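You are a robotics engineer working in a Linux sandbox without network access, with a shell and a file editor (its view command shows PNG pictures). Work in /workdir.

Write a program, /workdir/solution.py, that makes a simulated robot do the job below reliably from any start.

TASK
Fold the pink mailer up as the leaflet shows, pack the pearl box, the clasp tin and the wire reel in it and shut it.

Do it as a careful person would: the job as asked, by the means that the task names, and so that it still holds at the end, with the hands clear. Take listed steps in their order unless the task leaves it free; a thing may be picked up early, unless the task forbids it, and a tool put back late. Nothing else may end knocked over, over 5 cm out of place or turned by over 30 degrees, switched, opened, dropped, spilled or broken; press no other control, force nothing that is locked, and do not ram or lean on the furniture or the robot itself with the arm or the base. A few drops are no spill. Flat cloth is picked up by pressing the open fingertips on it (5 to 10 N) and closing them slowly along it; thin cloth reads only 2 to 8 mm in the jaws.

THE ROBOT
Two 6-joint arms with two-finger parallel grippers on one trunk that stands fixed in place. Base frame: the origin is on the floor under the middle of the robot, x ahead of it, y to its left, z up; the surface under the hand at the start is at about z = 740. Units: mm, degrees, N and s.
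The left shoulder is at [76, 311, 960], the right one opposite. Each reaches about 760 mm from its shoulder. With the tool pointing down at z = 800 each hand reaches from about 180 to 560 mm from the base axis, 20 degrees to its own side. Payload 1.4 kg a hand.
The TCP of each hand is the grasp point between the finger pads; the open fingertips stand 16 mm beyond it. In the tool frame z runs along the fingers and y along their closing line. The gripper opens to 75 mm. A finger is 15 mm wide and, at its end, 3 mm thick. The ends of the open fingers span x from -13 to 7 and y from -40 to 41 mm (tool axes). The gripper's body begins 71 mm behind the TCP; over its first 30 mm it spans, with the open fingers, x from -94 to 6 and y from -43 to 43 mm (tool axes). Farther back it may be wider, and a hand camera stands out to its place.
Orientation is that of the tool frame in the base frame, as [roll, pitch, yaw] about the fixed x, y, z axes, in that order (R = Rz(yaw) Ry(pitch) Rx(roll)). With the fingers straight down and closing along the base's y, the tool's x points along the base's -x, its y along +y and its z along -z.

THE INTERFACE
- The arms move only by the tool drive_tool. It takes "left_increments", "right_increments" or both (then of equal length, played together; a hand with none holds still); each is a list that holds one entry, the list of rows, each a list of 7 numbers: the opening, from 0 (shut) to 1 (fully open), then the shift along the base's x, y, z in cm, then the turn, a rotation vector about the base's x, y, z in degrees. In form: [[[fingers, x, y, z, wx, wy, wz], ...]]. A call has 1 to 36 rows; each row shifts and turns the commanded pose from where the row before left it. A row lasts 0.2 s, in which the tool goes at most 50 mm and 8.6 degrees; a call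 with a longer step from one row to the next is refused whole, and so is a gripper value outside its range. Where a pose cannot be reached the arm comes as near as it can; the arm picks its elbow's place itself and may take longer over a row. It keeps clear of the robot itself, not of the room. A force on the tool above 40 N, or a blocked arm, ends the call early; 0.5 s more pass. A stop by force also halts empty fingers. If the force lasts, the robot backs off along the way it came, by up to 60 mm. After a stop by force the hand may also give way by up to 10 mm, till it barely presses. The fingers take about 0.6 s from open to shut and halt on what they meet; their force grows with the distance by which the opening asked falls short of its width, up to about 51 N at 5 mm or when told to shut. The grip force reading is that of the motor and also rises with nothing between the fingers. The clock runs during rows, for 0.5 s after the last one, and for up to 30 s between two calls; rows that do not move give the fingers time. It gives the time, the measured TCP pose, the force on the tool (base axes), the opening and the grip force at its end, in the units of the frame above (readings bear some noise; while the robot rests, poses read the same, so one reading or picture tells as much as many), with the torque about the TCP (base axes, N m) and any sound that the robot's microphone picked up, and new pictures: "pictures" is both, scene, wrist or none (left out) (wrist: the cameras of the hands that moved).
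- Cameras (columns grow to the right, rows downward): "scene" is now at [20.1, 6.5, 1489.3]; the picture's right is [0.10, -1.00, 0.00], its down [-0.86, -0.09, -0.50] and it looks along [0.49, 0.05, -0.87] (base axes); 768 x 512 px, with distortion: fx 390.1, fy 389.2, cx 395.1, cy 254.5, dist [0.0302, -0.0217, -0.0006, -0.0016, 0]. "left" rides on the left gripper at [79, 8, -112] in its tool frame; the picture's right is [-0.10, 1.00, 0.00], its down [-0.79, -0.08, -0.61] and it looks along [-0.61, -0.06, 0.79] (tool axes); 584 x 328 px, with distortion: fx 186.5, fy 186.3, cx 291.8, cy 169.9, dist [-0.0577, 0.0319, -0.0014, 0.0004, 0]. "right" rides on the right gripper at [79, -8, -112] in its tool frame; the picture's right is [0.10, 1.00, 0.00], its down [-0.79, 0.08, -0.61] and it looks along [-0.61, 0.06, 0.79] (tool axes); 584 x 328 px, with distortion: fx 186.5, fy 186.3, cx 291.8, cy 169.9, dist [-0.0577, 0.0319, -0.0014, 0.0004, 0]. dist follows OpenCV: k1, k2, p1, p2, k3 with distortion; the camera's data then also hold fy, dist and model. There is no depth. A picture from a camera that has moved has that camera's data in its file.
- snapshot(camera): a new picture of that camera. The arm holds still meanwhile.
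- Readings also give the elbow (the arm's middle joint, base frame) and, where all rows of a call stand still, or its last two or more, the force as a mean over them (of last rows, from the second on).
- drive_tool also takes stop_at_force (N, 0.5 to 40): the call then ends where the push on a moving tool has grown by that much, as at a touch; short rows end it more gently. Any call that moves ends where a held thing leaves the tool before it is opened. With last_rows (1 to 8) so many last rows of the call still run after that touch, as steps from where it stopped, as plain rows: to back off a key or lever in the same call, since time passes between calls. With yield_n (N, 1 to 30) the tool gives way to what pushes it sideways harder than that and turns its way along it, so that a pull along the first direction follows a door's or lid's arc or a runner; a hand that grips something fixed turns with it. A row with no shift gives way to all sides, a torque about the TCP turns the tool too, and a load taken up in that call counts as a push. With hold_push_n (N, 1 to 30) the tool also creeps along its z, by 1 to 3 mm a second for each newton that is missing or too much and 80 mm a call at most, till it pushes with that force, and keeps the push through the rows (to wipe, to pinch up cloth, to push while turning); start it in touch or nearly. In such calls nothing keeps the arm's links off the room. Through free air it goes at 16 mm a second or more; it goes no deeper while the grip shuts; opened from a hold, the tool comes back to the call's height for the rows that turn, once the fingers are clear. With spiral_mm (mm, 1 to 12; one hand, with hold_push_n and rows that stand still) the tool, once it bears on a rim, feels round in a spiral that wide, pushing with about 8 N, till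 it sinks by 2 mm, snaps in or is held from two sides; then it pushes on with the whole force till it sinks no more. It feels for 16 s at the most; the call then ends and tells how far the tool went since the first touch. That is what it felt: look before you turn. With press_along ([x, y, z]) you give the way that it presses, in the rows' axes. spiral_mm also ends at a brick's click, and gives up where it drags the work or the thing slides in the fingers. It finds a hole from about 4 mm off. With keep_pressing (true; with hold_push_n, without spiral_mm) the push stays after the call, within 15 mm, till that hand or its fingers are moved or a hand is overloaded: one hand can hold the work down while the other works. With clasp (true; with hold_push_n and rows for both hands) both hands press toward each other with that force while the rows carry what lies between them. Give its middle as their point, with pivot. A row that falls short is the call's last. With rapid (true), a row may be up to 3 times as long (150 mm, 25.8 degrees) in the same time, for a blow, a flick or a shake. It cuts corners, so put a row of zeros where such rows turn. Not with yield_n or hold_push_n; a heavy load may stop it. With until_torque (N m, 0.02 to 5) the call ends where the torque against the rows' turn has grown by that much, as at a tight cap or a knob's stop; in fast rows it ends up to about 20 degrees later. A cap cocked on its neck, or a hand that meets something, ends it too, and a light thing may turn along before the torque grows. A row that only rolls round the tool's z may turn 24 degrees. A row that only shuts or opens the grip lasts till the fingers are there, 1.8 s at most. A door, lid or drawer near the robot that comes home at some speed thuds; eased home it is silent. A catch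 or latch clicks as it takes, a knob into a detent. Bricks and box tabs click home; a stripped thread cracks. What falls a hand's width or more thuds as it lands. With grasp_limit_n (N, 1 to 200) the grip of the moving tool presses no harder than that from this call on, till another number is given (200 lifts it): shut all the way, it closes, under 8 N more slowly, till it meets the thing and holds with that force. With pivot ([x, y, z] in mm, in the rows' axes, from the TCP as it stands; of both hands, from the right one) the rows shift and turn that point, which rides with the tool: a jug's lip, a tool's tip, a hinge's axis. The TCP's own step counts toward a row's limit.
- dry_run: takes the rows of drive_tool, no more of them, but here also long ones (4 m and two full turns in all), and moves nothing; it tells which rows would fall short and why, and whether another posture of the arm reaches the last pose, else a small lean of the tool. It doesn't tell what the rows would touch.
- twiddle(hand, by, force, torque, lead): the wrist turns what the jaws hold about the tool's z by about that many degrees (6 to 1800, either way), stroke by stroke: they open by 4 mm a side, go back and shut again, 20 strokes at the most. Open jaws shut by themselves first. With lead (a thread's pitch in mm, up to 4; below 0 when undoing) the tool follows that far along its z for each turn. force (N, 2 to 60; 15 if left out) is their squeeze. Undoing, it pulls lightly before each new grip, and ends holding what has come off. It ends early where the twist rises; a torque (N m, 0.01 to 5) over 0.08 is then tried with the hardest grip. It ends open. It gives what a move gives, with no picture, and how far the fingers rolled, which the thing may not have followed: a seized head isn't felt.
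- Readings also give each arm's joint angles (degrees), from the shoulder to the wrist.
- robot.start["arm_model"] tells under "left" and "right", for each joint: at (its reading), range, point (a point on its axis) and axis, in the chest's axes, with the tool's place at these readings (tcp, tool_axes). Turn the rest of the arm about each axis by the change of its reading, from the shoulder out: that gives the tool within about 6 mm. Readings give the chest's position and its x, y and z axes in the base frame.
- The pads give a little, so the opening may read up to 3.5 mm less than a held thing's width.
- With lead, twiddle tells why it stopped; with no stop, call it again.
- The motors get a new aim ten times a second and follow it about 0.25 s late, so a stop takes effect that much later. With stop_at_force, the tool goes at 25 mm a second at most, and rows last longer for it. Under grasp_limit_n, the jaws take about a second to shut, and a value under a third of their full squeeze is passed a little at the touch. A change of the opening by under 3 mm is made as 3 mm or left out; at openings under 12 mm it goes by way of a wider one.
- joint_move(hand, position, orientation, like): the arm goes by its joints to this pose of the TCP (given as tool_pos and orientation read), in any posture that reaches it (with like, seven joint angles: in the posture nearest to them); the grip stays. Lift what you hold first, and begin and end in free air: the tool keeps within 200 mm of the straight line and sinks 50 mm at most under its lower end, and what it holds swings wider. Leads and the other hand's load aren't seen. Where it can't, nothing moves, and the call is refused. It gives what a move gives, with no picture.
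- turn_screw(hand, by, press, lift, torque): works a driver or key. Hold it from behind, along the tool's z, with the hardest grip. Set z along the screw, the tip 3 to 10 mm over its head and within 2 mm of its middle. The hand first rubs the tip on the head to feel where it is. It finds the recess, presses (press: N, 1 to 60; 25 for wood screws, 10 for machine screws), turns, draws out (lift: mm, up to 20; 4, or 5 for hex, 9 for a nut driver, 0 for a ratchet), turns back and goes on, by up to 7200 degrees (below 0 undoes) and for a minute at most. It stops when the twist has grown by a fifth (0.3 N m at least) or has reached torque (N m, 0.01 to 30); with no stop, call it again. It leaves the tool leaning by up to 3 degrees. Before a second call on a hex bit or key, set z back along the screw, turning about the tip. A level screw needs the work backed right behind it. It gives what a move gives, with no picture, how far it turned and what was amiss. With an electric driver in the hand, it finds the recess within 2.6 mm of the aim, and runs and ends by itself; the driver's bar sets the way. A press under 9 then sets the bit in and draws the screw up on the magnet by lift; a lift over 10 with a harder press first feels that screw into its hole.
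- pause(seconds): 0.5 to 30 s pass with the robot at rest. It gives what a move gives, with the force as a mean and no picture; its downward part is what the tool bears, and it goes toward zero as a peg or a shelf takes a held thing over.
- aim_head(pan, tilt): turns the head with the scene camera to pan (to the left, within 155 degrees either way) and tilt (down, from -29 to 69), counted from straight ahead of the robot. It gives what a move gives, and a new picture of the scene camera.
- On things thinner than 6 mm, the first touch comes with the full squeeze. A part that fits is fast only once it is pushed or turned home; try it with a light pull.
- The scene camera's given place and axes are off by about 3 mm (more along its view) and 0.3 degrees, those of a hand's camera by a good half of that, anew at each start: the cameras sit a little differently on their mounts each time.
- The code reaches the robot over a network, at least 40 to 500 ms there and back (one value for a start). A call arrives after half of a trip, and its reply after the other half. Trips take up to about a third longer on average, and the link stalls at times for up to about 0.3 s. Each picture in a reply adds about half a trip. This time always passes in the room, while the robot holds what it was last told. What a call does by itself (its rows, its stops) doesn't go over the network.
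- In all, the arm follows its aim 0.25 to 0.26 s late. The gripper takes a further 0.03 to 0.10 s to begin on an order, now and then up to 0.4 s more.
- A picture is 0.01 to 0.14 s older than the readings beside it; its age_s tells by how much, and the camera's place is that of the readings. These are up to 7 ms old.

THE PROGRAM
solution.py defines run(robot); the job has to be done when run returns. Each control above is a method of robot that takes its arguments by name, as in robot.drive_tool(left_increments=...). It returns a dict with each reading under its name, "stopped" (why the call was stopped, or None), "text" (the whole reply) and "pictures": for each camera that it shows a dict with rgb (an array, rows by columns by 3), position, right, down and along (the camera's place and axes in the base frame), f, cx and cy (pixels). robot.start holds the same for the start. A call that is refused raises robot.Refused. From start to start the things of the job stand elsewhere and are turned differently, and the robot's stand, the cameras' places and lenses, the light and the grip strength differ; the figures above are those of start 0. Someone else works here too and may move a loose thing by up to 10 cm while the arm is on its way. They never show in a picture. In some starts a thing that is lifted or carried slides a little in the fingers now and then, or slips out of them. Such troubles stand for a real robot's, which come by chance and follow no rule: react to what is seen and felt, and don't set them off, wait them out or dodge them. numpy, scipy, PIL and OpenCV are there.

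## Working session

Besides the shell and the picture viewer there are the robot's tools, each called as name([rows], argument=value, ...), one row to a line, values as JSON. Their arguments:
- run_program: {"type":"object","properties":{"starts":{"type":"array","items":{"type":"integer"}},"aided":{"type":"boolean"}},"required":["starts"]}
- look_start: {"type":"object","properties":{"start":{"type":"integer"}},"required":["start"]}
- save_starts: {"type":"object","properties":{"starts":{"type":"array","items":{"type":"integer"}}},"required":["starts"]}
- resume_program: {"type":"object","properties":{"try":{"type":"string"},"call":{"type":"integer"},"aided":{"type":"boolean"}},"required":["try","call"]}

Start 0 reads:
time_s: 0.0
left_tool_pos: [258.8, 471.1, 990.5]
left_orientation: [179.2, 0.2, -180.0]
left_force: [0.6, -0.1, 0.7]
left_wrist_torque: [-0.03, -0.01, -0.02]
left_finger_gap: 75.0
left_gripper_force: 0.1
left_joint angles: [-34.9, 4.9, 0.0, 97.1, 77.5, 90.5, -34.9]
left_elbow: [95.1, 324.1, 1223.0]
right_tool_pos: [315.3, -107.5, 952.5]
right_orientation: [179.7, -0.1, -179.8]
right_force: [-0.4, 0.0, 0.3]
right_wrist_torque: [0.01, 0.01, 0.03]
right_finger_gap: 75.0
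right_gripper_force: 0.2
right_joint angles: [32.7, 18.6, 0.0, 89.2, 72.2, 89.7, 32.5]
right_elbow: [147.9, -244.0, 1210.1]
chest position: [0.0, 0.0, 960.1]
chest axes: [[1.0, -0.0004, 0.0], [0.0004, 1.0, 0.0], [0.0, 0.0, 1.0]]
head pan, tilt: [5.7, 60.2]
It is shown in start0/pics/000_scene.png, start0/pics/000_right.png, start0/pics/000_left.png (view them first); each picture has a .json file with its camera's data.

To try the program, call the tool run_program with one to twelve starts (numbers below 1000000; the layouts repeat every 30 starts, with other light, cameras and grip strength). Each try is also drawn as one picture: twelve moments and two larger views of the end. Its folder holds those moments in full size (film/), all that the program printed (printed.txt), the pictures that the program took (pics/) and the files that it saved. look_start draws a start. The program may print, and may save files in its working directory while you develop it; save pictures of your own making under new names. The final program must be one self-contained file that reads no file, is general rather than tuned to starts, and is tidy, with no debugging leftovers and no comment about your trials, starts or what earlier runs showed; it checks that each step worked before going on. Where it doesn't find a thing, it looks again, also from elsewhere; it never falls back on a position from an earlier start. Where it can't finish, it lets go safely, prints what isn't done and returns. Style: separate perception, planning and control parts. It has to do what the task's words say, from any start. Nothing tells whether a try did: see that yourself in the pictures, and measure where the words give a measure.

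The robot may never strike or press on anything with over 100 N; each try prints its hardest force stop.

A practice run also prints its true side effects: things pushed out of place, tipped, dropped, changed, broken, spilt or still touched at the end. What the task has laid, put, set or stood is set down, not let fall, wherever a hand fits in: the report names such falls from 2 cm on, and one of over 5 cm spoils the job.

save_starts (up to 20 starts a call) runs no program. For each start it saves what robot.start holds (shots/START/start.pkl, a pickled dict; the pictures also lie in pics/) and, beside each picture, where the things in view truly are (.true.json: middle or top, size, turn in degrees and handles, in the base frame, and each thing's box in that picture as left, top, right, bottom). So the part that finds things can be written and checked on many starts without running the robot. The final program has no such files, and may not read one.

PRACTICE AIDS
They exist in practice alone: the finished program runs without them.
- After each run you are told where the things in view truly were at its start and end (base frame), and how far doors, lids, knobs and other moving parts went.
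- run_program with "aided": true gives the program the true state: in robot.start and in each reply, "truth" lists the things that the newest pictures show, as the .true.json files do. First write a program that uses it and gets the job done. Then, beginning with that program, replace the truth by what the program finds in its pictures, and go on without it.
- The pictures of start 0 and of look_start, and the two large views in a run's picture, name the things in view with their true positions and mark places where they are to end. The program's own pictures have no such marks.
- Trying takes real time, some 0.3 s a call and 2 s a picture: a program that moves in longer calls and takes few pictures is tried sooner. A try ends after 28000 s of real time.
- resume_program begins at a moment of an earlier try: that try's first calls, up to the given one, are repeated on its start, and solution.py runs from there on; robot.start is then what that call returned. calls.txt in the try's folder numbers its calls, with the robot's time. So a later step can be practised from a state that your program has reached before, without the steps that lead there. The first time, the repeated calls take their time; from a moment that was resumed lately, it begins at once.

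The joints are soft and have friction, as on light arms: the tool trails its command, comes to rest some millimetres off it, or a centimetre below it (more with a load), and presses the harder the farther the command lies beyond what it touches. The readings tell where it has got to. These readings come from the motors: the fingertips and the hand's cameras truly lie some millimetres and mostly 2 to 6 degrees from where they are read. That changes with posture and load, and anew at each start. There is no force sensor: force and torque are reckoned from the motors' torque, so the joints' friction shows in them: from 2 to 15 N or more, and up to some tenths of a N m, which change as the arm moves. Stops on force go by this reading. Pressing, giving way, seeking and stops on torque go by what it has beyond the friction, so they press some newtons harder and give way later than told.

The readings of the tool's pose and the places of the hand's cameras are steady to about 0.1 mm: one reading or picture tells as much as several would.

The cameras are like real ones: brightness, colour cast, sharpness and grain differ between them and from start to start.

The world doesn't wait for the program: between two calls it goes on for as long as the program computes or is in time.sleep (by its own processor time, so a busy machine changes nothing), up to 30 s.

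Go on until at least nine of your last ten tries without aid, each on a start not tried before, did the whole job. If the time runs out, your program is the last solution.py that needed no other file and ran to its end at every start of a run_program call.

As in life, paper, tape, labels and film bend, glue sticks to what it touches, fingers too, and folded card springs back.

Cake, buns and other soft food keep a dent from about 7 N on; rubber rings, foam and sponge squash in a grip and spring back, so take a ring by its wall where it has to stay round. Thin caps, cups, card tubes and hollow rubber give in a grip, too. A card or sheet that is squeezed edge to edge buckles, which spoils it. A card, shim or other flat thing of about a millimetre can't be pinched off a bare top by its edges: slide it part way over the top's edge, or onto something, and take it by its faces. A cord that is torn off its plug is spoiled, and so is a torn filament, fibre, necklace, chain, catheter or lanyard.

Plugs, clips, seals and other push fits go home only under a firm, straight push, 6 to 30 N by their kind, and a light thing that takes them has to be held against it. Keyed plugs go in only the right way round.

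```bash
cd /workdir; ls -laR . | head -50; cat start0/pics/*.json; nproc; free -g; python3 -c "import cv2, scipy, numpy; print(cv2.__version__, scipy.__version__, numpy.__version__)"
```

```text
.:
total 16
drwxr-xr-x  4 agent agent 4096 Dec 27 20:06 .
drwxr-xr-x 22 root  root  4096 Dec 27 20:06 ..
drwxr-xr-x  2 agent agent 4096 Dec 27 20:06 pics
drwxr-xr-x  3 agent agent 4096 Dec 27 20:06 start0

./pics:
total 8
drwxr-xr-x 2 agent agent 4096 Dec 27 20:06 .
drwxr-xr-x 4 agent agent 4096 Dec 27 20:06 ..

./start0:
total 12
drwxr-xr-x 3 agent agent 4096 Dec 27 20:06 .
drwxr-xr-x 4 agent agent 4096 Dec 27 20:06 ..
drwxr-xr-x 2 agent agent 4096 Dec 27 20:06 pics

./start0/pics:
total 1124
drwxr-xr-x 2 agent agent   4096 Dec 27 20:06 .
drwxr-xr-x 3 agent agent   4096 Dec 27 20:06 ..
-rw-r--r-- 1 agent agent    276 Jan  1  1970 000_left.json
-rw-r--r-- 1 agent agent 285826 Jan  1  1970 000_left.png
-rw-r--r-- 1 agent agent    275 Jan  1  1970 000_right.json
-rw-r--r-- 1 agent agent 270147 Jan  1  1970 000_right.png
-rw-r--r-- 1 agent agent    273 Jan  1  1970 000_scene.json
-rw-r--r-- 1 agent agent 570798 Jan  1  1970 000_scene.png
{"position": [179.7, 477.7, 1103.3], "right": [0.0979, 0.9951, 0.0131], "down": [0.7857, -0.0853, 0.6127], "along": [0.6108, -0.0497, -0.7903], "f": 186.5, "cx": 291.8, "cy": 169.9, "fy": 186.3, "dist": [-0.0577, 0.0319, -0.0014, 0.0004, 0], "model": "radial", "age_s": 0.038}{"position": [236.3, -116.0, 1065.7], "right": [-0.0997, 0.995, 0.0058], "down": [0.7887, 0.0755, 0.6102], "along": [0.6066, 0.0654, -0.7923], "f": 186.5, "cx": 291.8, "cy": 169.9, "fy": 186.3, "dist": [-0.0577, 0.0319, -0.0014, 0.0004, 0], "model": "radial", "age_s": 0.028}{"position": [20.1, 6.5, 1489.3], "right": [0.0982, -0.9952, 0.0], "down": [-0.8636, -0.0852, -0.4969], "along":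 [0.4945, 0.0488, -0.8678], "f": 390.1, "cx": 395.1, "cy": 254.5, "fy": 389.2, "dist": [0.0302, -0.0217, -0.0006, -0.0016, 0], "model": "radial", "age_s": 0.038}2
               total        used        free      shared  buff/cache   available
Mem:               3           0           3           0           0           3
Swap:              0           0           0
4.12.0 1.16.1 2.3.5
```

View /workdir/start0/pics/000_scene.png

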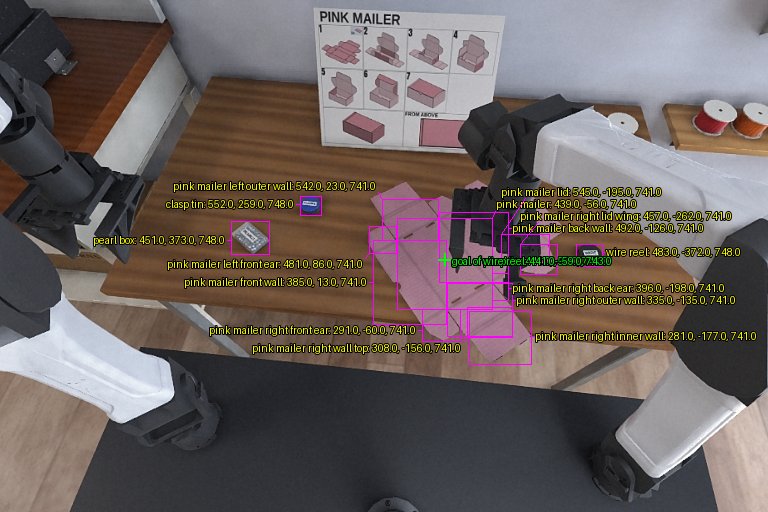

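View /workdir/start0/pics/000_right.png

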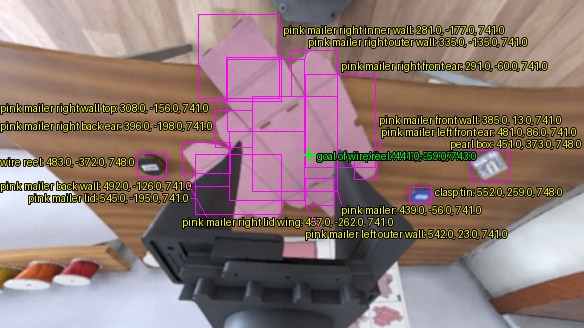

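View /workdir/start0/pics/000_left.png

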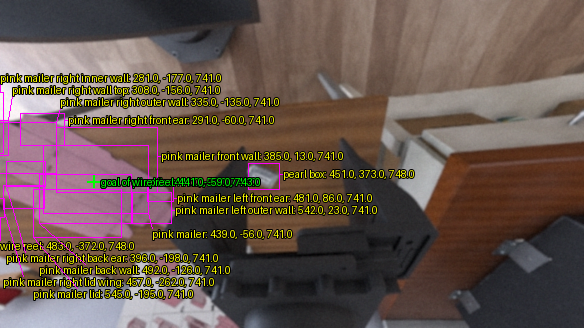

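save_starts(starts=[0,1,2,3,4,5,6,7,8,9,10,11,12,13,14,15,16,17,18,19])

```text
shots/0: start.pkl, pics/000_scene.true.json, pics/000_right.true.json, pics/000_left.true.json
shots/1: start.pkl, pics/000_scene.true.json, pics/000_right.true.json, pics/000_left.true.json
shots/2: start.pkl, pics/000_scene.true.json, pics/000_right.true.json, pics/000_left.true.json
shots/3: start.pkl, pics/000_scene.true.json, pics/000_right.true.json, pics/000_left.true.json
shots/4: start.pkl, pics/000_scene.true.json, pics/000_right.true.json, pics/000_left.true.json
shots/5: start.pkl, pics/000_scene.true.json, pics/000_right.true.json, pics/000_left.true.json
shots/6: start.pkl, pics/000_scene.true.json, pics/000_right.true.json, pics/000_left.true.json
shots/7: start.pkl, pics/000_scene.true.json, pics/000_right.true.json, pics/000_left.true.json
shots/8: start.pkl, pics/000_scene.true.json, pics/000_right.true.json, pics/000_left.true.json
shots/9: start.pkl, pics/000_scene.true.json, pics/000_right.true.json, pics/000_left.true.json
shots/10: start.pkl, pics/000_scene.true.json, pics/000_right.true.json, pics/000_left.true.json
shots/11: start.pkl, pics/000_scene.true.json, pics/000_right.true.json, pics/000_left.true.json
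shots/12: start.pkl, pics/000_scene.true.json, pics/000_right.true.json, pics/000_left.true.json
shots/13: start.pkl, pics/000_scene.true.json, pics/000_right.true.json, pics/000_left.true.json
shots/14: start.pkl, pics/000_scene.true.json, pics/000_right.true.json, pics/000_left.true.json
shots/15: start.pkl, pics/000_scene.true.json, pics/000_right.true.json, pics/000_left.true.json
shots/16: start.pkl, pics/000_scene.true.json, pics/000_right.true.json, pics/000_left.true.json
shots/17: start.pkl, pics/000_scene.true.json, pics/000_right.true.json, pics/000_left.true.json
shots/18: start.pkl, pics/000_scene.true.json, pics/000_right.true.json, pics/000_left.true.json
shots/19: start.pkl, pics/000_scene.true.json, pics/000_right.true.json, pics/000_left.true.json
```

save_starts(starts=[20,21,22,23,24,25,26,27,28,29])

```text
shots/20: start.pkl, pics/000_scene.true.json, pics/000_right.true.json, pics/000_left.true.json
shots/21: start.pkl, pics/000_scene.true.json, pics/000_right.true.json, pics/000_left.true.json
shots/22: start.pkl, pics/000_scene.true.json, pics/000_right.true.json, pics/000_left.true.json
shots/23: start.pkl, pics/000_scene.true.json, pics/000_right.true.json, pics/000_left.true.json
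shots/24: start.pkl, pics/000_scene.true.json, pics/000_right.true.json, pics/000_left.true.json
shots/25: start.pkl, pics/000_scene.true.json, pics/000_right.true.json, pics/000_left.true.json
shots/26: start.pkl, pics/000_scene.true.json, pics/000_right.true.json, pics/000_left.true.json
shots/27: start.pkl, pics/000_scene.true.json, pics/000_right.true.json, pics/000_left.true.json
shots/28: start.pkl, pics/000_scene.true.json, pics/000_right.true.json, pics/000_left.true.json
shots/29: start.pkl, pics/000_scene.true.json, pics/000_right.true.json, pics/000_left.true.json
```

```bash
cd /workdir; ls shots/0 shots/0/pics; cat shots/0/pics/000_scene.true.json; python3 -c "
import pickle
s=pickle.load(open('shots/0/start.pkl','rb'))
for k,v in s.items():
    if k=='pictures':
        for c,p in v.items(): print(c,{a:(b if a!='rgb' else b.shape) for a,b in p.items()})
    else: print(k,repr(v))
"
```

```text
shots/0:
pics
start.pkl

shots/0/pics:
000_left.json
000_left.png
000_left.true.json
000_right.json
000_right.png
000_right.true.json
000_scene.json
000_scene.png
000_scene.true.json
{"time_s": 0.0, "things": [{"name": "pink mailer", "centre": [439.0, -56.0, 741.0], "size": [196.0, 113.0, 3.0], "yaw": -143.0, "tilt": 0, "foot_top_z": [740.0, 743.0], "box": [397, 218, 492, 309]}, {"name": "pearl box", "centre": [451.0, 373.0, 748.0], "size": [70.0, 46.0, 16.0], "yaw": -125.0, "tilt": 0, "foot_top_z": [740.0, 756.0], "box": [231, 221, 269, 254]}, {"name": "pink mailer inside", "top": [441.0, -59.0, 743.0], "size": [152.0, 86.0], "yaw": -143.0}, {"name": "clasp tin", "centre": [552.0, 259.0, 748.0], "size": [44.0, 43.0, 16.0], "yaw": -92.0, "tilt": 0, "foot_top_z": [740.0, 756.0], "box": [300, 196, 321, 215]}, {"name": "wire reel", "centre": [483.0, -372.0, 748.0], "size":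 [48.0, 48.0, 16.0], "yaw": -82.0, "tilt": 0, "foot_top_z": [740.0, 756.0], "box": [576, 244, 602, 266]}, {"name": "pink mailer right outer wall", "centre": [335.0, -135.0, 741.0], "moves": "turns", "axis": [-0.61, 0.79, 0.0], "pivot": [361.0, -116.0, 741.0], "now": -0.0, "shut_open": [90.0, 0.0], "box": [447, 283, 512, 336]}, {"name": "pink mailer right front ear", "centre": [291.0, -60.0, 741.0], "handles": [[278.0, -75.0, 741.0]], "moves": "turns", "axis": [-0.61, 0.79, 0.0], "pivot": [309.0, -43.0, 741.0], "now": -0.0, "shut_open": [90.0, 0.0], "box": [422, 309, 460, 341]}, {"name": "pink mailer right wall top", "centre": [308.0, -156.0, 741.0], "moves": "turns", "axis": [-0.61, 0.79, 0.0], "pivot": [311.0, -154.0, 741.0], "now": -0.0, "shut_open": [90.0, 0.0], "box": [467, 307, 512, 337]}, {"name": "pink mailer right inner wall", "centre": [281.0, -177.0, 741.0], "handles": [[262.0, -191.0, 741.0]], "moves": "turns", "axis": [-0.61, 0.79, 0.0], "pivot": [305.0, -158.0, 741.0], "now": -0.0, "shut_open": [90.0, 0.0], "box": [469, 311, 531, 364]}, {"name": "pink mailer right back ear", "centre": [396.0, -198.0, 741.0], "handles": [[378.0, -207.0, 741.0]], "moves": "turns", "axis": [-0.61, 0.79, 0.0], "pivot": [417.0, -184.0, 741.0], "now": 0.0, "shut_open": [90.0, 0.0], "box": [492, 273, 508, 300]}, {"name": "pink mailer front wall", "centre": [385.0, 13.0, 741.0], "moves": "turns", "axis": [0.79, 0.61, 0.0], "pivot": [404.0, -11.0, 741.0], "now": 0.0, "shut_open": [90.0, 0.0], "box": [373, 240, 446, 324]}, {"name": "pink mailer back wall", "centre": [492.0, -126.0, 741.0], "moves": "turns", "axis": [-0.79, -0.61, 0.0], "pivot": [473.0, -101.0, 741.0], "now": -0.0, "shut_open": [90.0, 0.0], "box": [439, 212, 508, 282]}, {"name": "pink mailer right lid wing", "centre":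 [457.0, -262.0, 741.0], "handles": [[446.0, -285.0, 741.0]], "moves": "turns", "axis": [-0.61, 0.79, 0.0], "pivot": [475.0, -246.0, 741.0], "now": 0.0, "shut_open": [90.0, 0.0], "box": [520, 244, 557, 274]}, {"name": "pink mailer lid", "centre": [545.0, -195.0, 741.0], "moves": "turns", "axis": [-0.79, -0.61, 0.0], "pivot": [511.0, -151.0, 741.0], "now": -0.0, "shut_open": [90.0, 0.0], "box": [501, 234, 549, 261]}, {"name": "pink mailer left front ear", "centre": [481.0, 86.0, 741.0], "handles": [[499.0, 94.0, 741.0]], "moves": "turns", "axis": [0.61, -0.79, 0.0], "pivot": [460.0, 72.0, 741.0], "now": -0.0, "shut_open": [90.0, 0.0], "box": [369, 226, 396, 253]}, {"name": "pink mailer left outer wall", "centre": [542.0, 23.0, 741.0], "moves": "turns", "axis": [0.61, -0.79, 0.0], "pivot": [517.0, 4.0, 741.0], "now": -0.0, "shut_open": [90.0, 0.0], "box": [382, 199, 438, 240]}]}stopped None
text 'time_s: 0.0\nleft_tool_pos: [258.8, 471.1, 990.5]\nleft_orientation: [179.2, 0.2, -180.0]\nleft_force: [0.6, -0.1, 0.7]\nleft_wrist_torque: [-0.03, -0.01, -0.02]\nleft_finger_gap: 75.0\nleft_gripper_force: 0.1\nleft_joint angles: [-34.9, 4.9, 0.0, 97.1, 77.5, 90.5, -34.9]\nleft_elbow: [95.1, 324.1, 1223.0]\nright_tool_pos: [315.3, -107.5, 952.5]\nright_orientation: [179.7, -0.1, -179.8]\nright_force: [-0.4, 0.0, 0.3]\nright_wrist_torque: [0.01, 0.01, 0.03]\nright_finger_gap: 75.0\nright_gripper_force: 0.2\nright_joint angles: [32.7, 18.6, 0.0, 89.2, 72.2, 89.7, 32.5]\nright_elbow: [147.9, -244.0, 1210.1]\nchest position: [0.0, 0.0, 960.1]\nchest axes: [[1.0, -0.0004, 0.0], [0.0004, 1.0, 0.0], [0.0, 0.0, 1.0]]\nhead pan, tilt: [5.7, 60.2]'
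time_s 0.0
left_tool_pos [258.8, 471.1, 990.5]
left_orientation [179.2, 0.2, -180.0]
left_force [0.6, -0.1, 0.7]
left_wrist_torque [-0.03, -0.01, -0.02]
left_finger_gap 75.0
left_gripper_force 0.1
left_joint angles [-34.9, 4.9, 0.0, 97.1, 77.5, 90.5, -34.9]
left_elbow [95.1, 324.1, 1223.0]
right_tool_pos [315.3, -107.5, 952.5]
right_orientation [179.7, -0.1, -179.8]
right_force [-0.4, 0.0, 0.3]
right_wrist_torque [0.01, 0.01, 0.03]
right_finger_gap 75.0
right_gripper_force 0.2
right_joint angles [32.7, 18.6, 0.0, 89.2, 72.2, 89.7, 32.5]
right_elbow [147.9, -244.0, 1210.1]
chest position [0.0, 0.0, 960.1]
chest axes [[1.0, -0.0004, 0.0], [0.0004, 1.0, 0.0], [0.0, 0.0, 1.0]]
head pan, tilt [5.7, 60.2]
scene {'position': array([  20.1,    6.5, 1489.3]), 'right': array([ 0.0982, -0.9952,  0.    ]), 'down': array([-0.8636, -0.0852, -0.4969]), 'along': array([ 0.4945,  0.0488, -0.8678]), 'f': 390.1, 'cx': 395.1, 'cy': 254.5, 'fy': 389.2, 'dist': array([ 0.0302, -0.0217, -0.0006, -0.0016,  0.    ]), 'model': 'radial', 'age_s': 0.038, 'rgb': (512, 768, 3)}
right {'position': array([ 236.3, -116. , 1065.7]), 'right': array([-0.0997,  0.995 ,  0.0058]), 'down': array([0.7887, 0.0755, 0.6102]), 'along': array([ 0.6066,  0.0654, -0.7923]), 'f': 186.5, 'cx': 291.8, 'cy': 169.9, 'fy': 186.3, 'dist': array([-0.0577,  0.0319, -0.0014,  0.0004,  0.    ]), 'model': 'radial', 'age_s': 0.028, 'rgb': (328, 584, 3)}
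left {'position': array([ 179.7,  477.7, 1103.3]), 'right': array([0.0979, 0.9951, 0.0131]), 'down': array([ 0.7857, -0.0853,  0.6127]), 'along': array([ 0.6108, -0.0497, -0.7903]), 'f': 186.5, 'cx': 291.8, 'cy': 169.9, 'fy': 186.3, 'dist': array([-0.0577,  0.0319, -0.0014,  0.0004,  0.    ]), 'model': 'radial', 'age_s': 0.038, 'rgb': (328, 584, 3)}
arm_model {'left': {'at': [-34.93, 4.89, 0.0, 97.08, 77.48, 90.53, -34.88], 'range': [[-148.0, 173.0], [-88.0, 118.0], [0.0, 0.0], [2.0, 175.0], [-88.0, 88.0], [2.0, 178.0], [-118.0, 118.0]], 'point': [[60.0, 300.0, -40.9], [76.4, 311.4, 0.0], [76.4, 311.4, 0.0], [94.8, 324.3, 263.0], [301.5, 468.7, 270.9], [334.5, 491.7, 197.3], [302.2, 469.6, 161.7]], 'axis': [[0.0, 0.0, -1.0], [-0.5726, 0.8199, 0.0], [0.0, 0.0, 0.0], [-0.5726, 0.8199, 0.0], [-0.5726, 0.8199, 0.0], [0.8198, 0.5725, 0.0097], [-0.0027, -0.0131, 0.9999]], 'slides': [False, False, False, False, False, False, False], 'tcp': [258.6, 471.2, 30.5], 'tool_axes': [[-1.0, -0.0009, -0.0027], [-0.0009, 0.9999, 0.0131], [0.0027, 0.0131, -0.9999]]}, 'right': {'at': [32.67, 18.61, 0.0, 89.18, 72.16, 89.68, 32.46], 'range': [[-148.0, 173.0], [-88.0, 118.0], [0.0, 0.0], [2.0, 175.0], [-88.0, 88.0], [2.0, 178.0], [-118.0, 118.0]], 'point': [[60.0, -300.0, -40.9], [76.8, -289.2, 0.0], [76.8, -289.2, 0.0], [147.7, -243.7, 250.2], [359.6, -107.9, 232.5], [392.9, -86.5, 158.5], [359.5, -107.7, 123.2]], 'axis': [[0.0, 0.0, 1.0], [-0.5398, 0.8418, 0.0], [0.0, 0.0, 0.0], [-0.5398, 0.8418, 0.0], [-0.5398, 0.8418, 0.0], [-0.8418, -0.5398, -0.0009], [-0.0022, 0.0052, -1.0]], 'slides': [False, False, False, False, False, False, False], 'tcp': [315.3, -107.2, -7.7], 'tool_axes': [[-1.0, -0.0037, 0.0022], [-0.0037, 1.0, 0.0052], [-0.0022, 0.0052, -1.0]]}}
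```

```bash
cd /workdir; python3 -c "
import json,pickle
for s in range(30):
    t=json.load(open(f'shots/{s}/pics/000_scene.true.json'))['things']
    st=pickle.load(open(f'shots/{s}/start.pkl','rb'))
    d={x['name']:x for x in t}
    o=[]
    for n in ['pink mailer','pink mailer inside','pearl box','clasp tin','wire reel']:
        if n in d:
            x=d[n]; o.append(f\"{n[:6]} {x.get('centre',x.get('top'))} {x['size']} {x['yaw']}\")
    print(s,' | '.join(o).replace('.0',''), [n for n in d if not n.startswith('pink') and n not in ['pearl box','clasp tin','wire reel']], st['head pan, tilt'])
"
python3 -c "
import cv2,numpy as np
ims=[cv2.imread(f'/workdir/shots/{s}/pics/000_scene.png') for s in range(30)]
for k in range(5):
    a=ims[6*k:6*k+6]
    cv2.imwrite(f'/workdir/pics/ov{k}.png',np.vstack([np.hstack(a[0:2]),np.hstack(a[2:4]),np.hstack(a[4:6])]))
"
```

```text
0 pink m [439, -56, 741] [196, 113, 3] -143 | pink m [441, -59, 743] [152, 86] -143 | pearl  [451, 373, 748] [70, 46, 16] -125 | clasp  [552, 259, 748] [44, 43, 16] -92 | wire r [483, -372, 748] [48, 48, 16] -82 [] [5.7, 60.2]
1 pink m [311, -32, 741] [196, 113, 3] -104 | pink m [315, -33, 743] [152, 86] -104 | pearl  [287, 280, 748] [70, 46, 16] -44 | clasp  [491, 281, 748] [44, 43, 16] 100 | wire r [413, -388, 748] [48, 48, 16] 118 [] [-5.4, 65.9]
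2 pink m [440, -151, 741] [196, 113, 3] 79 | pink m [436, -150, 743] [152, 86] 79 | pearl  [343, 224, 748] [70, 46, 16] 34 | clasp  [603, 267, 748] [44, 43, 16] -155 | wire r [497, -429, 748] [48, 48, 16] 131 [] [-1.9, 57.1]
3 pink m [360, 81, 741] [196, 113, 3] -101 | pink m [364, 81, 743] [152, 86] -101 | pearl  [483, 364, 748] [70, 46, 16] 34 | clasp  [375, 389, 748] [44, 43, 16] -152 | wire r [511, -336, 748] [48, 48, 16] -61 [] [6.7, 61.6]
4 pink m [412, 240, 741] [196, 113, 3] -83 | pink m [416, 240, 743] [152, 86] -83 | pearl  [485, 560, 748] [70, 46, 16] 31 | clasp  [618, 470, 748] [44, 43, 16] 13 | wire r [597, -83, 748] [48, 48, 16] -99 [] [16.6, 56.2]
5 pink m [428, 72, 741] [196, 113, 3] -102 | pink m [432, 71, 743] [152, 86] -102 | pearl  [369, 349, 748] [70, 46, 16] -110 | clasp  [556, 449, 748] [44, 43, 16] 139 | wire r [525, -235, 748] [48, 48, 16] 157 [] [7.6, 58.6]
6 pink m [442, 131, 741] [196, 113, 3] -94 | pink m [446, 130, 743] [152, 86] -94 | pearl  [610, 354, 748] [70, 46, 16] 77 | clasp  [655, 447, 748] [44, 43, 16] 164 | wire r [646, -354, 748] [48, 48, 16] 41 [] [7.6, 55.3]
7 pink m [490, 75, 741] [196, 113, 3] -165 | pink m [491, 71, 743] [152, 86] -165 | pearl  [447, 506, 748] [70, 46, 16] 77 | clasp  [643, 252, 748] [44, 43, 16] 59 | wire r [436, -293, 748] [48, 48, 16] 53 [] [3.8, 56.8]
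8 pink m [394, -21, 741] [196, 113, 3] -88 | pink m [398, -21, 743] [152, 86] -88 | pearl  [666, 266, 748] [70, 46, 16] 91 | clasp  [423, 296, 748] [44, 43, 16] 148 | wire r [491, -398, 748] [48, 48, 16] 29 [] [-0.8, 52.3]
9 pink m [456, -15, 741] [196, 113, 3] 61 | pink m [452, -13, 743] [152, 86] 61 | pearl  [421, 261, 748] [70, 46, 16] 63 | clasp  [632, 221, 748] [44, 43, 16] 170 | wire r [372, -323, 748] [48, 48, 16] -161 [] [-0.1, 57.6]
10 pink m [480, -68, 741] [196, 113, 3] 39 | pink m [478, -65, 743] [152, 86] 39 | pearl  [454, 230, 748] [70, 46, 16] -20 | clasp  [325, 265, 748] [44, 43, 16] 69 | wire r [497, -289, 748] [48, 48, 16] 167 [] [18.8, 51.0]
11 pink m [335, -54, 741] [196, 113, 3] -119 | pink m [339, -56, 743] [152, 86] -119 | pearl  [406, 259, 748] [70, 46, 16] 15 | clasp  [287, 359, 748] [44, 43, 16] -175 | wire r [379, -328, 748] [48, 48, 16] -107 [] [8.4, 66.3]
12 pink m [453, 6, 741] [196, 113, 3] -57 | pink m [457, 8, 743] [152, 86] -57 | pearl  [408, 301, 748] [70, 46, 16] 171 | clasp  [447, 446, 748] [44, 43, 16] 176 | wire r [376, -349, 748] [48, 48, 16] 133 [] [4.1, 61.0]
13 pink m [415, 95, 741] [196, 113, 3] -101 | pink m [419, 94, 743] [152, 86] -101 | pearl  [334, 420, 748] [70, 46, 16] -74 | clasp  [538, 354, 748] [44, 43, 16] 47 | wire r [614, -211, 748] [48, 48, 16] -33 [] [15.5, 54.9]
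14 pink m [481, 78, 741] [196, 113, 3] -67 | pink m [484, 80, 743] [152, 86] -67 | pearl  [530, 351, 748] [70, 46, 16] 139 | clasp  [686, 318, 748] [44, 43, 16] 132 | wire r [553, -277, 748] [48, 48, 16] 21 [] [-8.3, 45.8]
15 pink m [456, -76, 741] [196, 113, 3] -89 | pink m [460, -76, 743] [152, 86] -89 | pearl  [487, 252, 748] [70, 46, 16] -167 | clasp  [580, 187, 748] [44, 43, 16] 98 | wire r [545, -350, 748] [48, 48, 16] 32 [] [1.4, 57.2]
16 pink m [535, 64, 741] [196, 113, 3] 75 | pink m [531, 65, 743] [152, 86] 75 | pearl  [430, 474, 748] [70, 46, 16] 97 | clasp  [644, 459, 748] [44, 43, 16] 14 | wire r [543, -274, 748] [48, 48, 16] -130 [] [19.9, 48.3]
17 pink m [317, 115, 741] [196, 113, 3] -115 | pink m [321, 113, 743] [152, 86] -115 | pearl  [322, 391, 748] [70, 46, 16] 169 | clasp  [519, 353, 748] [44, 43, 16] -19 | wire r [263, -182, 748] [48, 48, 16] 151 [] [10.9, 63.7]
18 pink m [462, 139, 741] [196, 113, 3] -73 | pink m [466, 140, 743] [152, 86] -73 | pearl  [505, 459, 748] [70, 46, 16] -12 | clasp  [645, 379, 748] [44, 43, 16] -179 | wire r [630, -77, 748] [48, 48, 16] 177 [] [13.1, 54.9]
19 pink m [495, 124, 741] [196, 113, 3] -179 | pink m [495, 120, 743] [152, 86] -179 | pearl  [552, 452, 748] [70, 46, 16] -154 | clasp  [415, 384, 748] [44, 43, 16] 44 | wire r [554, -263, 748] [48, 48, 16] -123 [] [6.1, 57.7]
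20 pink m [439, -25, 741] [196, 113, 3] -62 | pink m [443, -24, 743] [152, 86] -62 | pearl  [438, 298, 748] [70, 46, 16] 172 | clasp  [599, 336, 748] [44, 43, 16] -29 | wire r [419, -265, 748] [48, 48, 16] 108 [] [-3.9, 60.5]
21 pink m [466, 149, 741] [196, 113, 3] 164 | pink m [465, 145, 743] [152, 86] 164 | pearl  [557, 383, 748] [70, 46, 16] 42 | clasp  [337, 443, 748] [44, 43, 16] 98 | wire r [317, -226, 748] [48, 48, 16] 48 [] [15.8, 61.4]
22 pink m [427, 71, 741] [196, 113, 3] -114 | pink m [431, 70, 743] [152, 86] -114 | pearl  [433, 429, 748] [70, 46, 16] 96 | clasp  [325, 268, 748] [44, 43, 16] 35 | wire r [470, -259, 748] [48, 48, 16] -128 [] [10.6, 61.3]
23 pink m [462, 33, 741] [196, 113, 3] -136 | pink m [465, 30, 743] [152, 86] -136 | pearl  [612, 365, 748] [70, 46, 16] -67 | clasp  [452, 272, 748] [44, 43, 16] 104 | wire r [447, -290, 748] [48, 48, 16] -135 [] [2.8, 56.1]
24 pink m [461, -42, 741] [196, 113, 3] -125 | pink m [464, -44, 743] [152, 86] -125 | pearl  [341, 184, 748] [70, 46, 16] -98 | clasp  [598, 325, 748] [44, 43, 16] -156 | wire r [487, -345, 748] [48, 48, 16] 100 [] [1.0, 57.8]
25 pink m [511, 191, 741] [196, 113, 3] 33 | pink m [508, 194, 743] [152, 86] 33 | pearl  [383, 567, 748] [70, 46, 16] -57 | clasp  [539, 522, 748] [44, 43, 16] 67 | wire r [467, -198, 748] [48, 48, 16] 155 [] [25.9, 60.0]
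26 pink m [384, 91, 741] [196, 113, 3] -101 | pink m [388, 91, 743] [152, 86] -101 | pearl  [293, 481, 748] [70, 46, 16] -104 | clasp  [301, 369, 748] [44, 43, 16] -86 | wire r [452, -239, 748] [48, 48, 16] -92 [] [11.6, 64.0]
27 pink m [449, -20, 741] [196, 113, 3] -85 | pink m [453, -19, 743] [152, 86] -85 | pearl  [375, 267, 748] [70, 46, 16] 97 | clasp  [408, 431, 748] [44, 43, 16] -54 | wire r [524, -398, 748] [48, 48, 16] -23 [] [6.5, 61.0]
28 pink m [327, 26, 741] [196, 113, 3] -67 | pink m [331, 28, 743] [152, 86] -67 | pearl  [367, 294, 748] [70, 46, 16] 52 | clasp  [391, 425, 748] [44, 43, 16] -2 | wire r [443, -224, 748] [48, 48, 16] -56 [] [12.9, 65.2]
29 pink m [473, 31, 741] [196, 113, 3] -65 | pink m [477, 33, 743] [152, 86] -65 | pearl  [410, 314, 748] [70, 46, 16] -34 | clasp  [635, 306, 748] [44, 43, 16] 80 | wire r [630, -265, 748] [48, 48, 16] -48 [] [0.8, 57.2]
```

View /workdir/pics/ov0.png

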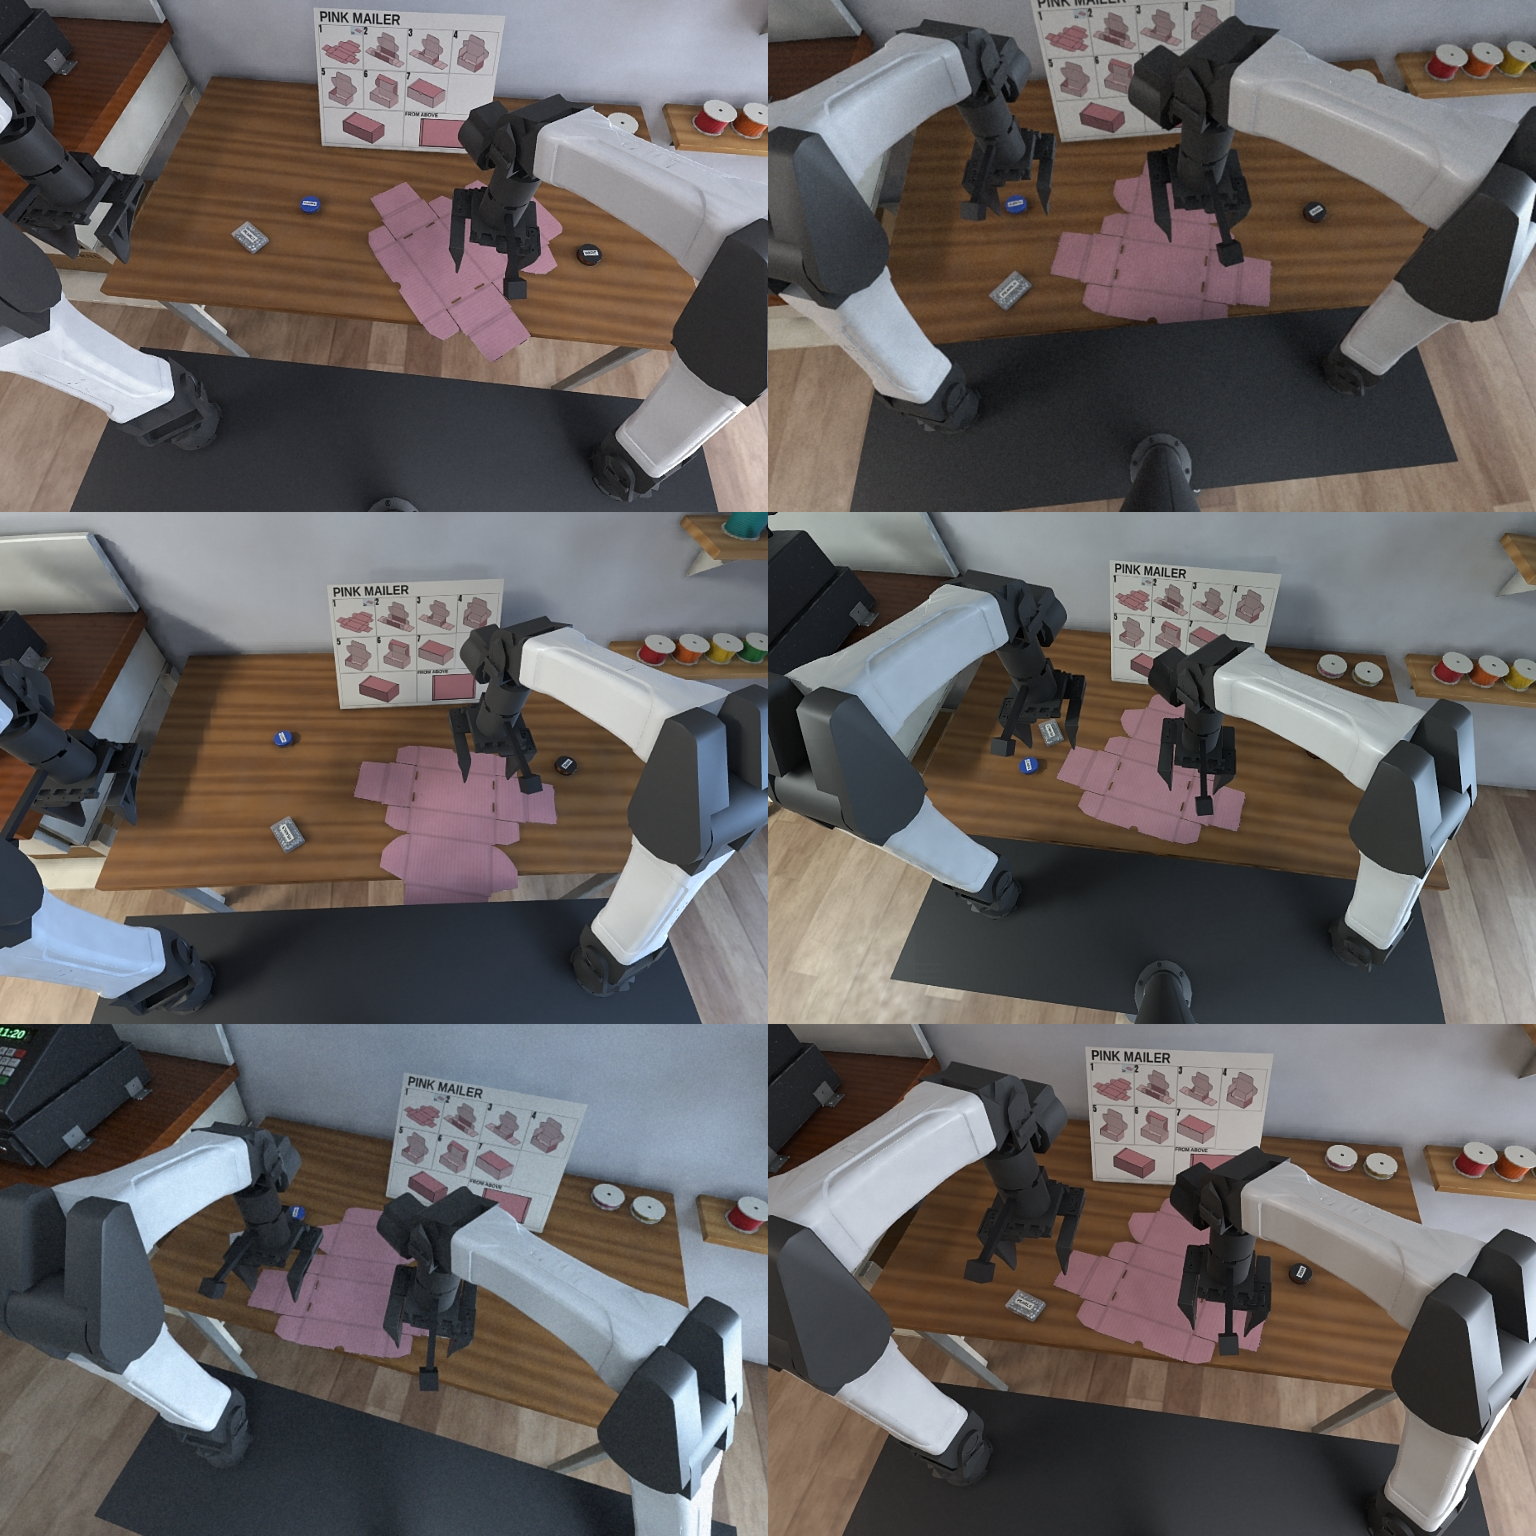

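```bash
cd /workdir; python3 -c "
import cv2,numpy as np
im=cv2.imread('shots/5/pics/000_scene.png')
c=im[15:175,310:515]
cv2.imwrite('pics/leaf.png',cv2.resize(c,None,fx=6,fy=6,interpolation=cv2.INTER_CUBIC))
"; for s in 2 9 10; do python3 -c "
import json
for x in json.load(open('shots/$s/pics/000_scene.true.json'))['things']: print({k:v for k,v in x.items() if k!='box'})
"; done
```

```text
{'name': 'pink mailer', 'centre': [440.0, -151.0, 741.0], 'size': [196.0, 113.0, 3.0], 'yaw': 79.0, 'tilt': 0, 'foot_top_z': [740.0, 743.0]}
{'name': 'pearl box', 'centre': [343.0, 224.0, 748.0], 'size': [70.0, 46.0, 16.0], 'yaw': 34.0, 'tilt': 0, 'foot_top_z': [740.0, 756.0]}
{'name': 'pink mailer inside', 'top': [436.0, -150.0, 743.0], 'size': [152.0, 86.0], 'yaw': 79.0}
{'name': 'clasp tin', 'centre': [603.0, 267.0, 748.0], 'size': [44.0, 43.0, 16.0], 'yaw': -155.0, 'tilt': 0, 'foot_top_z': [740.0, 756.0]}
{'name': 'wire reel', 'centre': [497.0, -429.0, 748.0], 'size': [48.0, 48.0, 16.0], 'yaw': 131.0, 'tilt': 0, 'foot_top_z': [740.0, 756.0]}
{'name': 'pink mailer back wall', 'centre': [353.0, -135.0, 741.0], 'moves': 'turns', 'axis': [0.19, 0.98, 0.0], 'pivot': [384.0, -140.0, 741.0], 'now': -0.0, 'shut_open': [90.0, 0.0]}
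{'name': 'pink mailer left back ear', 'centre': [332.0, -253.0, 741.0], 'handles': [[333.0, -273.0, 741.0]], 'moves': 'turns', 'axis': [-0.98, 0.19, 0.0], 'pivot': [335.0, -228.0, 741.0], 'now': 0.0, 'shut_open': [90.0, 0.0]}
{'name': 'pink mailer lid', 'centre': [268.0, -119.0, 741.0], 'moves': 'turns', 'axis': [0.19, 0.98, 0.0], 'pivot': [322.0, -129.0, 741.0], 'now': -0.0, 'shut_open': [90.0, 0.0]}
{'name': 'pink mailer left lid wing', 'centre': [247.0, -227.0, 741.0], 'handles': [[232.0, -247.0, 741.0]], 'moves': 'turns', 'axis': [-0.98, 0.19, 0.0], 'pivot': [254.0, -204.0, 741.0], 'now': 0.0, 'shut_open': [90.0, 0.0]}
{'name': 'pink mailer left outer wall', 'centre': [416.0, -279.0, 741.0], 'moves': 'turns', 'axis': [-0.98, 0.19, 0.0], 'pivot': [421.0, -248.0, 741.0], 'now': -0.0, 'shut_open': [90.0, 0.0]}
{'name': 'pink mailer left wall top', 'centre': [409.0, -313.0, 741.0], 'moves': 'turns', 'axis': [-0.98, 0.19, 0.0], 'pivot': [410.0, -309.0, 741.0], 'now': 0.0, 'shut_open': [90.0, 0.0]}
{'name': 'pink mailer right back ear', 'centre': [377.0, -17.0, 741.0], 'handles': [[384.0, 1.0, 741.0]], 'moves': 'turns', 'axis': [0.98, -0.19, 0.0], 'pivot': [370.0, -41.0, 741.0], 'now': 0.0, 'shut_open': [90.0, 0.0]}
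{'name': 'pink mailer front wall', 'centre': [526.0, -167.0, 741.0], 'moves': 'turns', 'axis': [-0.19, -0.98, 0.0], 'pivot': [495.0, -161.0, 741.0], 'now': 0.0, 'shut_open': [90.0, 0.0]}
{'name': 'pink mailer right lid wing', 'centre': [288.0, -10.0, 741.0], 'handles': [[281.0, 14.0, 741.0]], 'moves': 'turns', 'axis': [0.98, -0.19, 0.0], 'pivot': [286.0, -33.0, 741.0], 'now': 0.0, 'shut_open': [90.0, 0.0]}
{'name': 'pink mailer tuck flap', 'centre': [187.0, -103.0, 741.0], 'handles': [[167.0, -100.0, 741.0]], 'moves': 'turns', 'axis': [0.19, 0.98, 0.0], 'pivot': [214.0, -109.0, 741.0], 'now': -0.0, 'shut_open': [90.0, 0.0]}
{'name': 'pink mailer left inner wall', 'centre': [403.0, -347.0, 741.0], 'handles': [[398.0, -369.0, 741.0]], 'moves': 'turns', 'axis': [-0.98, 0.19, 0.0], 'pivot': [409.0, -316.0, 741.0], 'now': 0.0, 'shut_open': [90.0, 0.0]}
{'name': 'pink mailer', 'centre': [456.0, -15.0, 741.0], 'size': [196.0, 113.0, 3.0], 'yaw': 61.0, 'tilt': 0, 'foot_top_z': [740.0, 743.0]}
{'name': 'pearl box', 'centre': [421.0, 261.0, 748.0], 'size': [70.0, 46.0, 16.0], 'yaw': 63.0, 'tilt': 0, 'foot_top_z': [740.0, 756.0]}
{'name': 'pink mailer inside', 'top': [452.0, -13.0, 743.0], 'size': [152.0, 86.0], 'yaw': 61.0}
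{'name': 'clasp tin', 'centre': [632.0, 221.0, 748.0], 'size': [44.0, 43.0, 16.0], 'yaw': 170.0, 'tilt': 0, 'foot_top_z': [740.0, 756.0]}
{'name': 'wire reel', 'centre': [372.0, -323.0, 748.0], 'size': [48.0, 48.0, 16.0], 'yaw': -161.0, 'tilt': 0, 'foot_top_z': [740.0, 756.0]}
{'name': 'pink mailer right lid wing', 'centre': [357.0, 167.0, 741.0], 'handles': [[358.0, 192.0, 741.0]], 'moves': 'turns', 'axis': [0.87, -0.49, 0.0], 'pivot': [348.0, 146.0, 741.0], 'now': 0.0, 'shut_open': [90.0, 0.0]}
{'name': 'pink mailer left wall top', 'centre': [375.0, -158.0, 741.0], 'moves': 'turns', 'axis': [-0.87, 0.49, 0.0], 'pivot': [377.0, -155.0, 741.0], 'now': 0.0, 'shut_open': [90.0, 0.0]}
{'name': 'pink mailer left inner wall', 'centre': [358.0, -188.0, 741.0], 'handles': [[347.0, -209.0, 741.0]], 'moves': 'turns', 'axis': [-0.87, 0.49, 0.0], 'pivot': [373.0, -161.0, 741.0], 'now': 0.0, 'shut_open': [90.0, 0.0]}
{'name': 'pink mailer left outer wall', 'centre': [392.0, -128.0, 741.0], 'moves': 'turns', 'axis': [-0.87, 0.49, 0.0], 'pivot': [407.0, -100.0, 741.0], 'now': -0.0, 'shut_open': [90.0, 0.0]}
{'name': 'pink mailer right back ear', 'centre': [439.0, 132.0, 741.0], 'handles': [[452.0, 147.0, 741.0]], 'moves': 'turns', 'axis': [0.87, -0.49, 0.0], 'pivot': [425.0, 112.0, 741.0], 'now': 0.0, 'shut_open': [90.0, 0.0]}
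{'name': 'pink mailer left back ear', 'centre': [321.0, -77.0, 741.0], 'handles': [[315.0, -96.0, 741.0]], 'moves': 'turns', 'axis': [-0.87, 0.49, 0.0], 'pivot': [332.0, -54.0, 741.0], 'now': 0.0, 'shut_open': [90.0, 0.0]}
{'name': 'pink mailer lid', 'centre': [303.0, 71.0, 741.0], 'moves': 'turns', 'axis': [0.49, 0.87, 0.0], 'pivot': [351.0, 44.0, 741.0], 'now': -0.0, 'shut_open': [90.0, 0.0]}
{'name': 'pink mailer left front ear', 'centre': [472.0, -162.0, 741.0], 'handles': [[460.0, -177.0, 741.0]], 'moves': 'turns', 'axis': [-0.87, 0.49, 0.0], 'pivot': [487.0, -141.0, 741.0], 'now': -0.0, 'shut_open': [90.0, 0.0]}
{'name': 'pink mailer back wall', 'centre': [379.0, 29.0, 741.0], 'moves': 'turns', 'axis': [0.49, 0.87, 0.0], 'pivot': [406.0, 13.0, 741.0], 'now': -0.0, 'shut_open': [90.0, 0.0]}
{'name': 'pink mailer tuck flap', 'centre': [231.0, 111.0, 741.0], 'handles': [[214.0, 121.0, 741.0]], 'moves': 'turns', 'axis': [0.49, 0.87, 0.0], 'pivot': [256.0, 98.0, 741.0], 'now': -0.0, 'shut_open': [90.0, 0.0]}
{'name': 'pink mailer right outer wall', 'centre': [519.0, 99.0, 741.0], 'moves': 'turns', 'axis': [0.87, -0.49, 0.0], 'pivot': [504.0, 71.0, 741.0], 'now': -0.0, 'shut_open': [90.0, 0.0]}
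{'name': 'pink mailer', 'centre': [480.0, -68.0, 741.0], 'size': [196.0, 113.0, 3.0], 'yaw': 39.0, 'tilt': 0, 'foot_top_z': [740.0, 743.0]}
{'name': 'pearl box', 'centre': [454.0, 230.0, 748.0], 'size': [70.0, 46.0, 16.0], 'yaw': -20.0, 'tilt': 0, 'foot_top_z': [740.0, 756.0]}
{'name': 'pink mailer inside', 'top': [478.0, -65.0, 743.0], 'size': [152.0, 86.0], 'yaw': 39.0}
{'name': 'clasp tin', 'centre': [325.0, 265.0, 748.0], 'size': [44.0, 43.0, 16.0], 'yaw': 69.0, 'tilt': 0, 'foot_top_z': [740.0, 756.0]}
{'name': 'wire reel', 'centre': [497.0, -289.0, 748.0], 'size': [48.0, 48.0, 16.0], 'yaw': 167.0, 'tilt': 0, 'foot_top_z': [740.0, 756.0]}
{'name': 'pink mailer left back ear', 'centre': [333.0, -76.0, 741.0], 'handles': [[320.0, -91.0, 741.0]], 'moves': 'turns', 'axis': [-0.63, 0.78, 0.0], 'pivot': [351.0, -58.0, 741.0], 'now': 0.0, 'shut_open': [90.0, 0.0]}
{'name': 'pink mailer left wall top', 'centre': [352.0, -171.0, 741.0], 'moves': 'turns', 'axis': [-0.63, 0.78, 0.0], 'pivot': [355.0, -169.0, 741.0], 'now': 0.0, 'shut_open': [90.0, 0.0]}
{'name': 'pink mailer left inner wall', 'centre': [325.0, -193.0, 741.0], 'handles': [[307.0, -207.0, 741.0]], 'moves': 'turns', 'axis': [-0.63, 0.78, 0.0], 'pivot': [349.0, -173.0, 741.0], 'now': 0.0, 'shut_open': [90.0, 0.0]}
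{'name': 'pink mailer left outer wall', 'centre': [379.0, -150.0, 741.0], 'moves': 'turns', 'axis': [-0.63, 0.78, 0.0], 'pivot': [404.0, -130.0, 741.0], 'now': -0.0, 'shut_open': [90.0, 0.0]}
{'name': 'pink mailer left lid wing', 'centre': [285.0, -1.0, 741.0], 'handles': [[260.0, -6.0, 741.0]], 'moves': 'turns', 'axis': [-0.63, 0.78, 0.0], 'pivot': [304.0, 12.0, 741.0], 'now': 0.0, 'shut_open': [90.0, 0.0]}
{'name': 'pink mailer left front ear', 'centre': [441.0, -211.0, 741.0], 'handles': [[423.0, -220.0, 741.0]], 'moves': 'turns', 'axis': [-0.63, 0.78, 0.0], 'pivot': [462.0, -197.0, 741.0], 'now': -0.0, 'shut_open': [90.0, 0.0]}
{'name': 'pink mailer back wall', 'centre': [425.0, 1.0, 741.0], 'moves': 'turns', 'axis': [0.78, 0.63, 0.0], 'pivot': [445.0, -24.0, 741.0], 'now': -0.0, 'shut_open': [90.0, 0.0]}
{'name': 'pink mailer tuck flap', 'centre': [319.0, 132.0, 741.0], 'handles': [[307.0, 148.0, 741.0]], 'moves': 'turns', 'axis': [0.78, 0.63, 0.0], 'pivot': [337.0, 110.0, 741.0], 'now': -0.0, 'shut_open': [90.0, 0.0]}
{'name': 'pink mailer lid', 'centre': [371.0, 68.0, 741.0], 'moves': 'turns', 'axis': [0.78, 0.63, 0.0], 'pivot': [405.0, 25.0, 741.0], 'now': -0.0, 'shut_open': [90.0, 0.0]}
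{'name': 'pink mailer front wall', 'centre': [535.0, -137.0, 741.0], 'moves': 'turns', 'axis': [-0.78, -0.63, 0.0], 'pivot': [516.0, -112.0, 741.0], 'now': 0.0, 'shut_open': [90.0, 0.0]}
{'name': 'pink mailer right lid wing', 'centre': [457.0, 137.0, 741.0], 'handles': [[467.0, 160.0, 741.0]], 'moves': 'turns', 'axis': [0.63, -0.78, 0.0], 'pivot': [440.0, 121.0, 741.0], 'now': 0.0, 'shut_open': [90.0, 0.0]}
```

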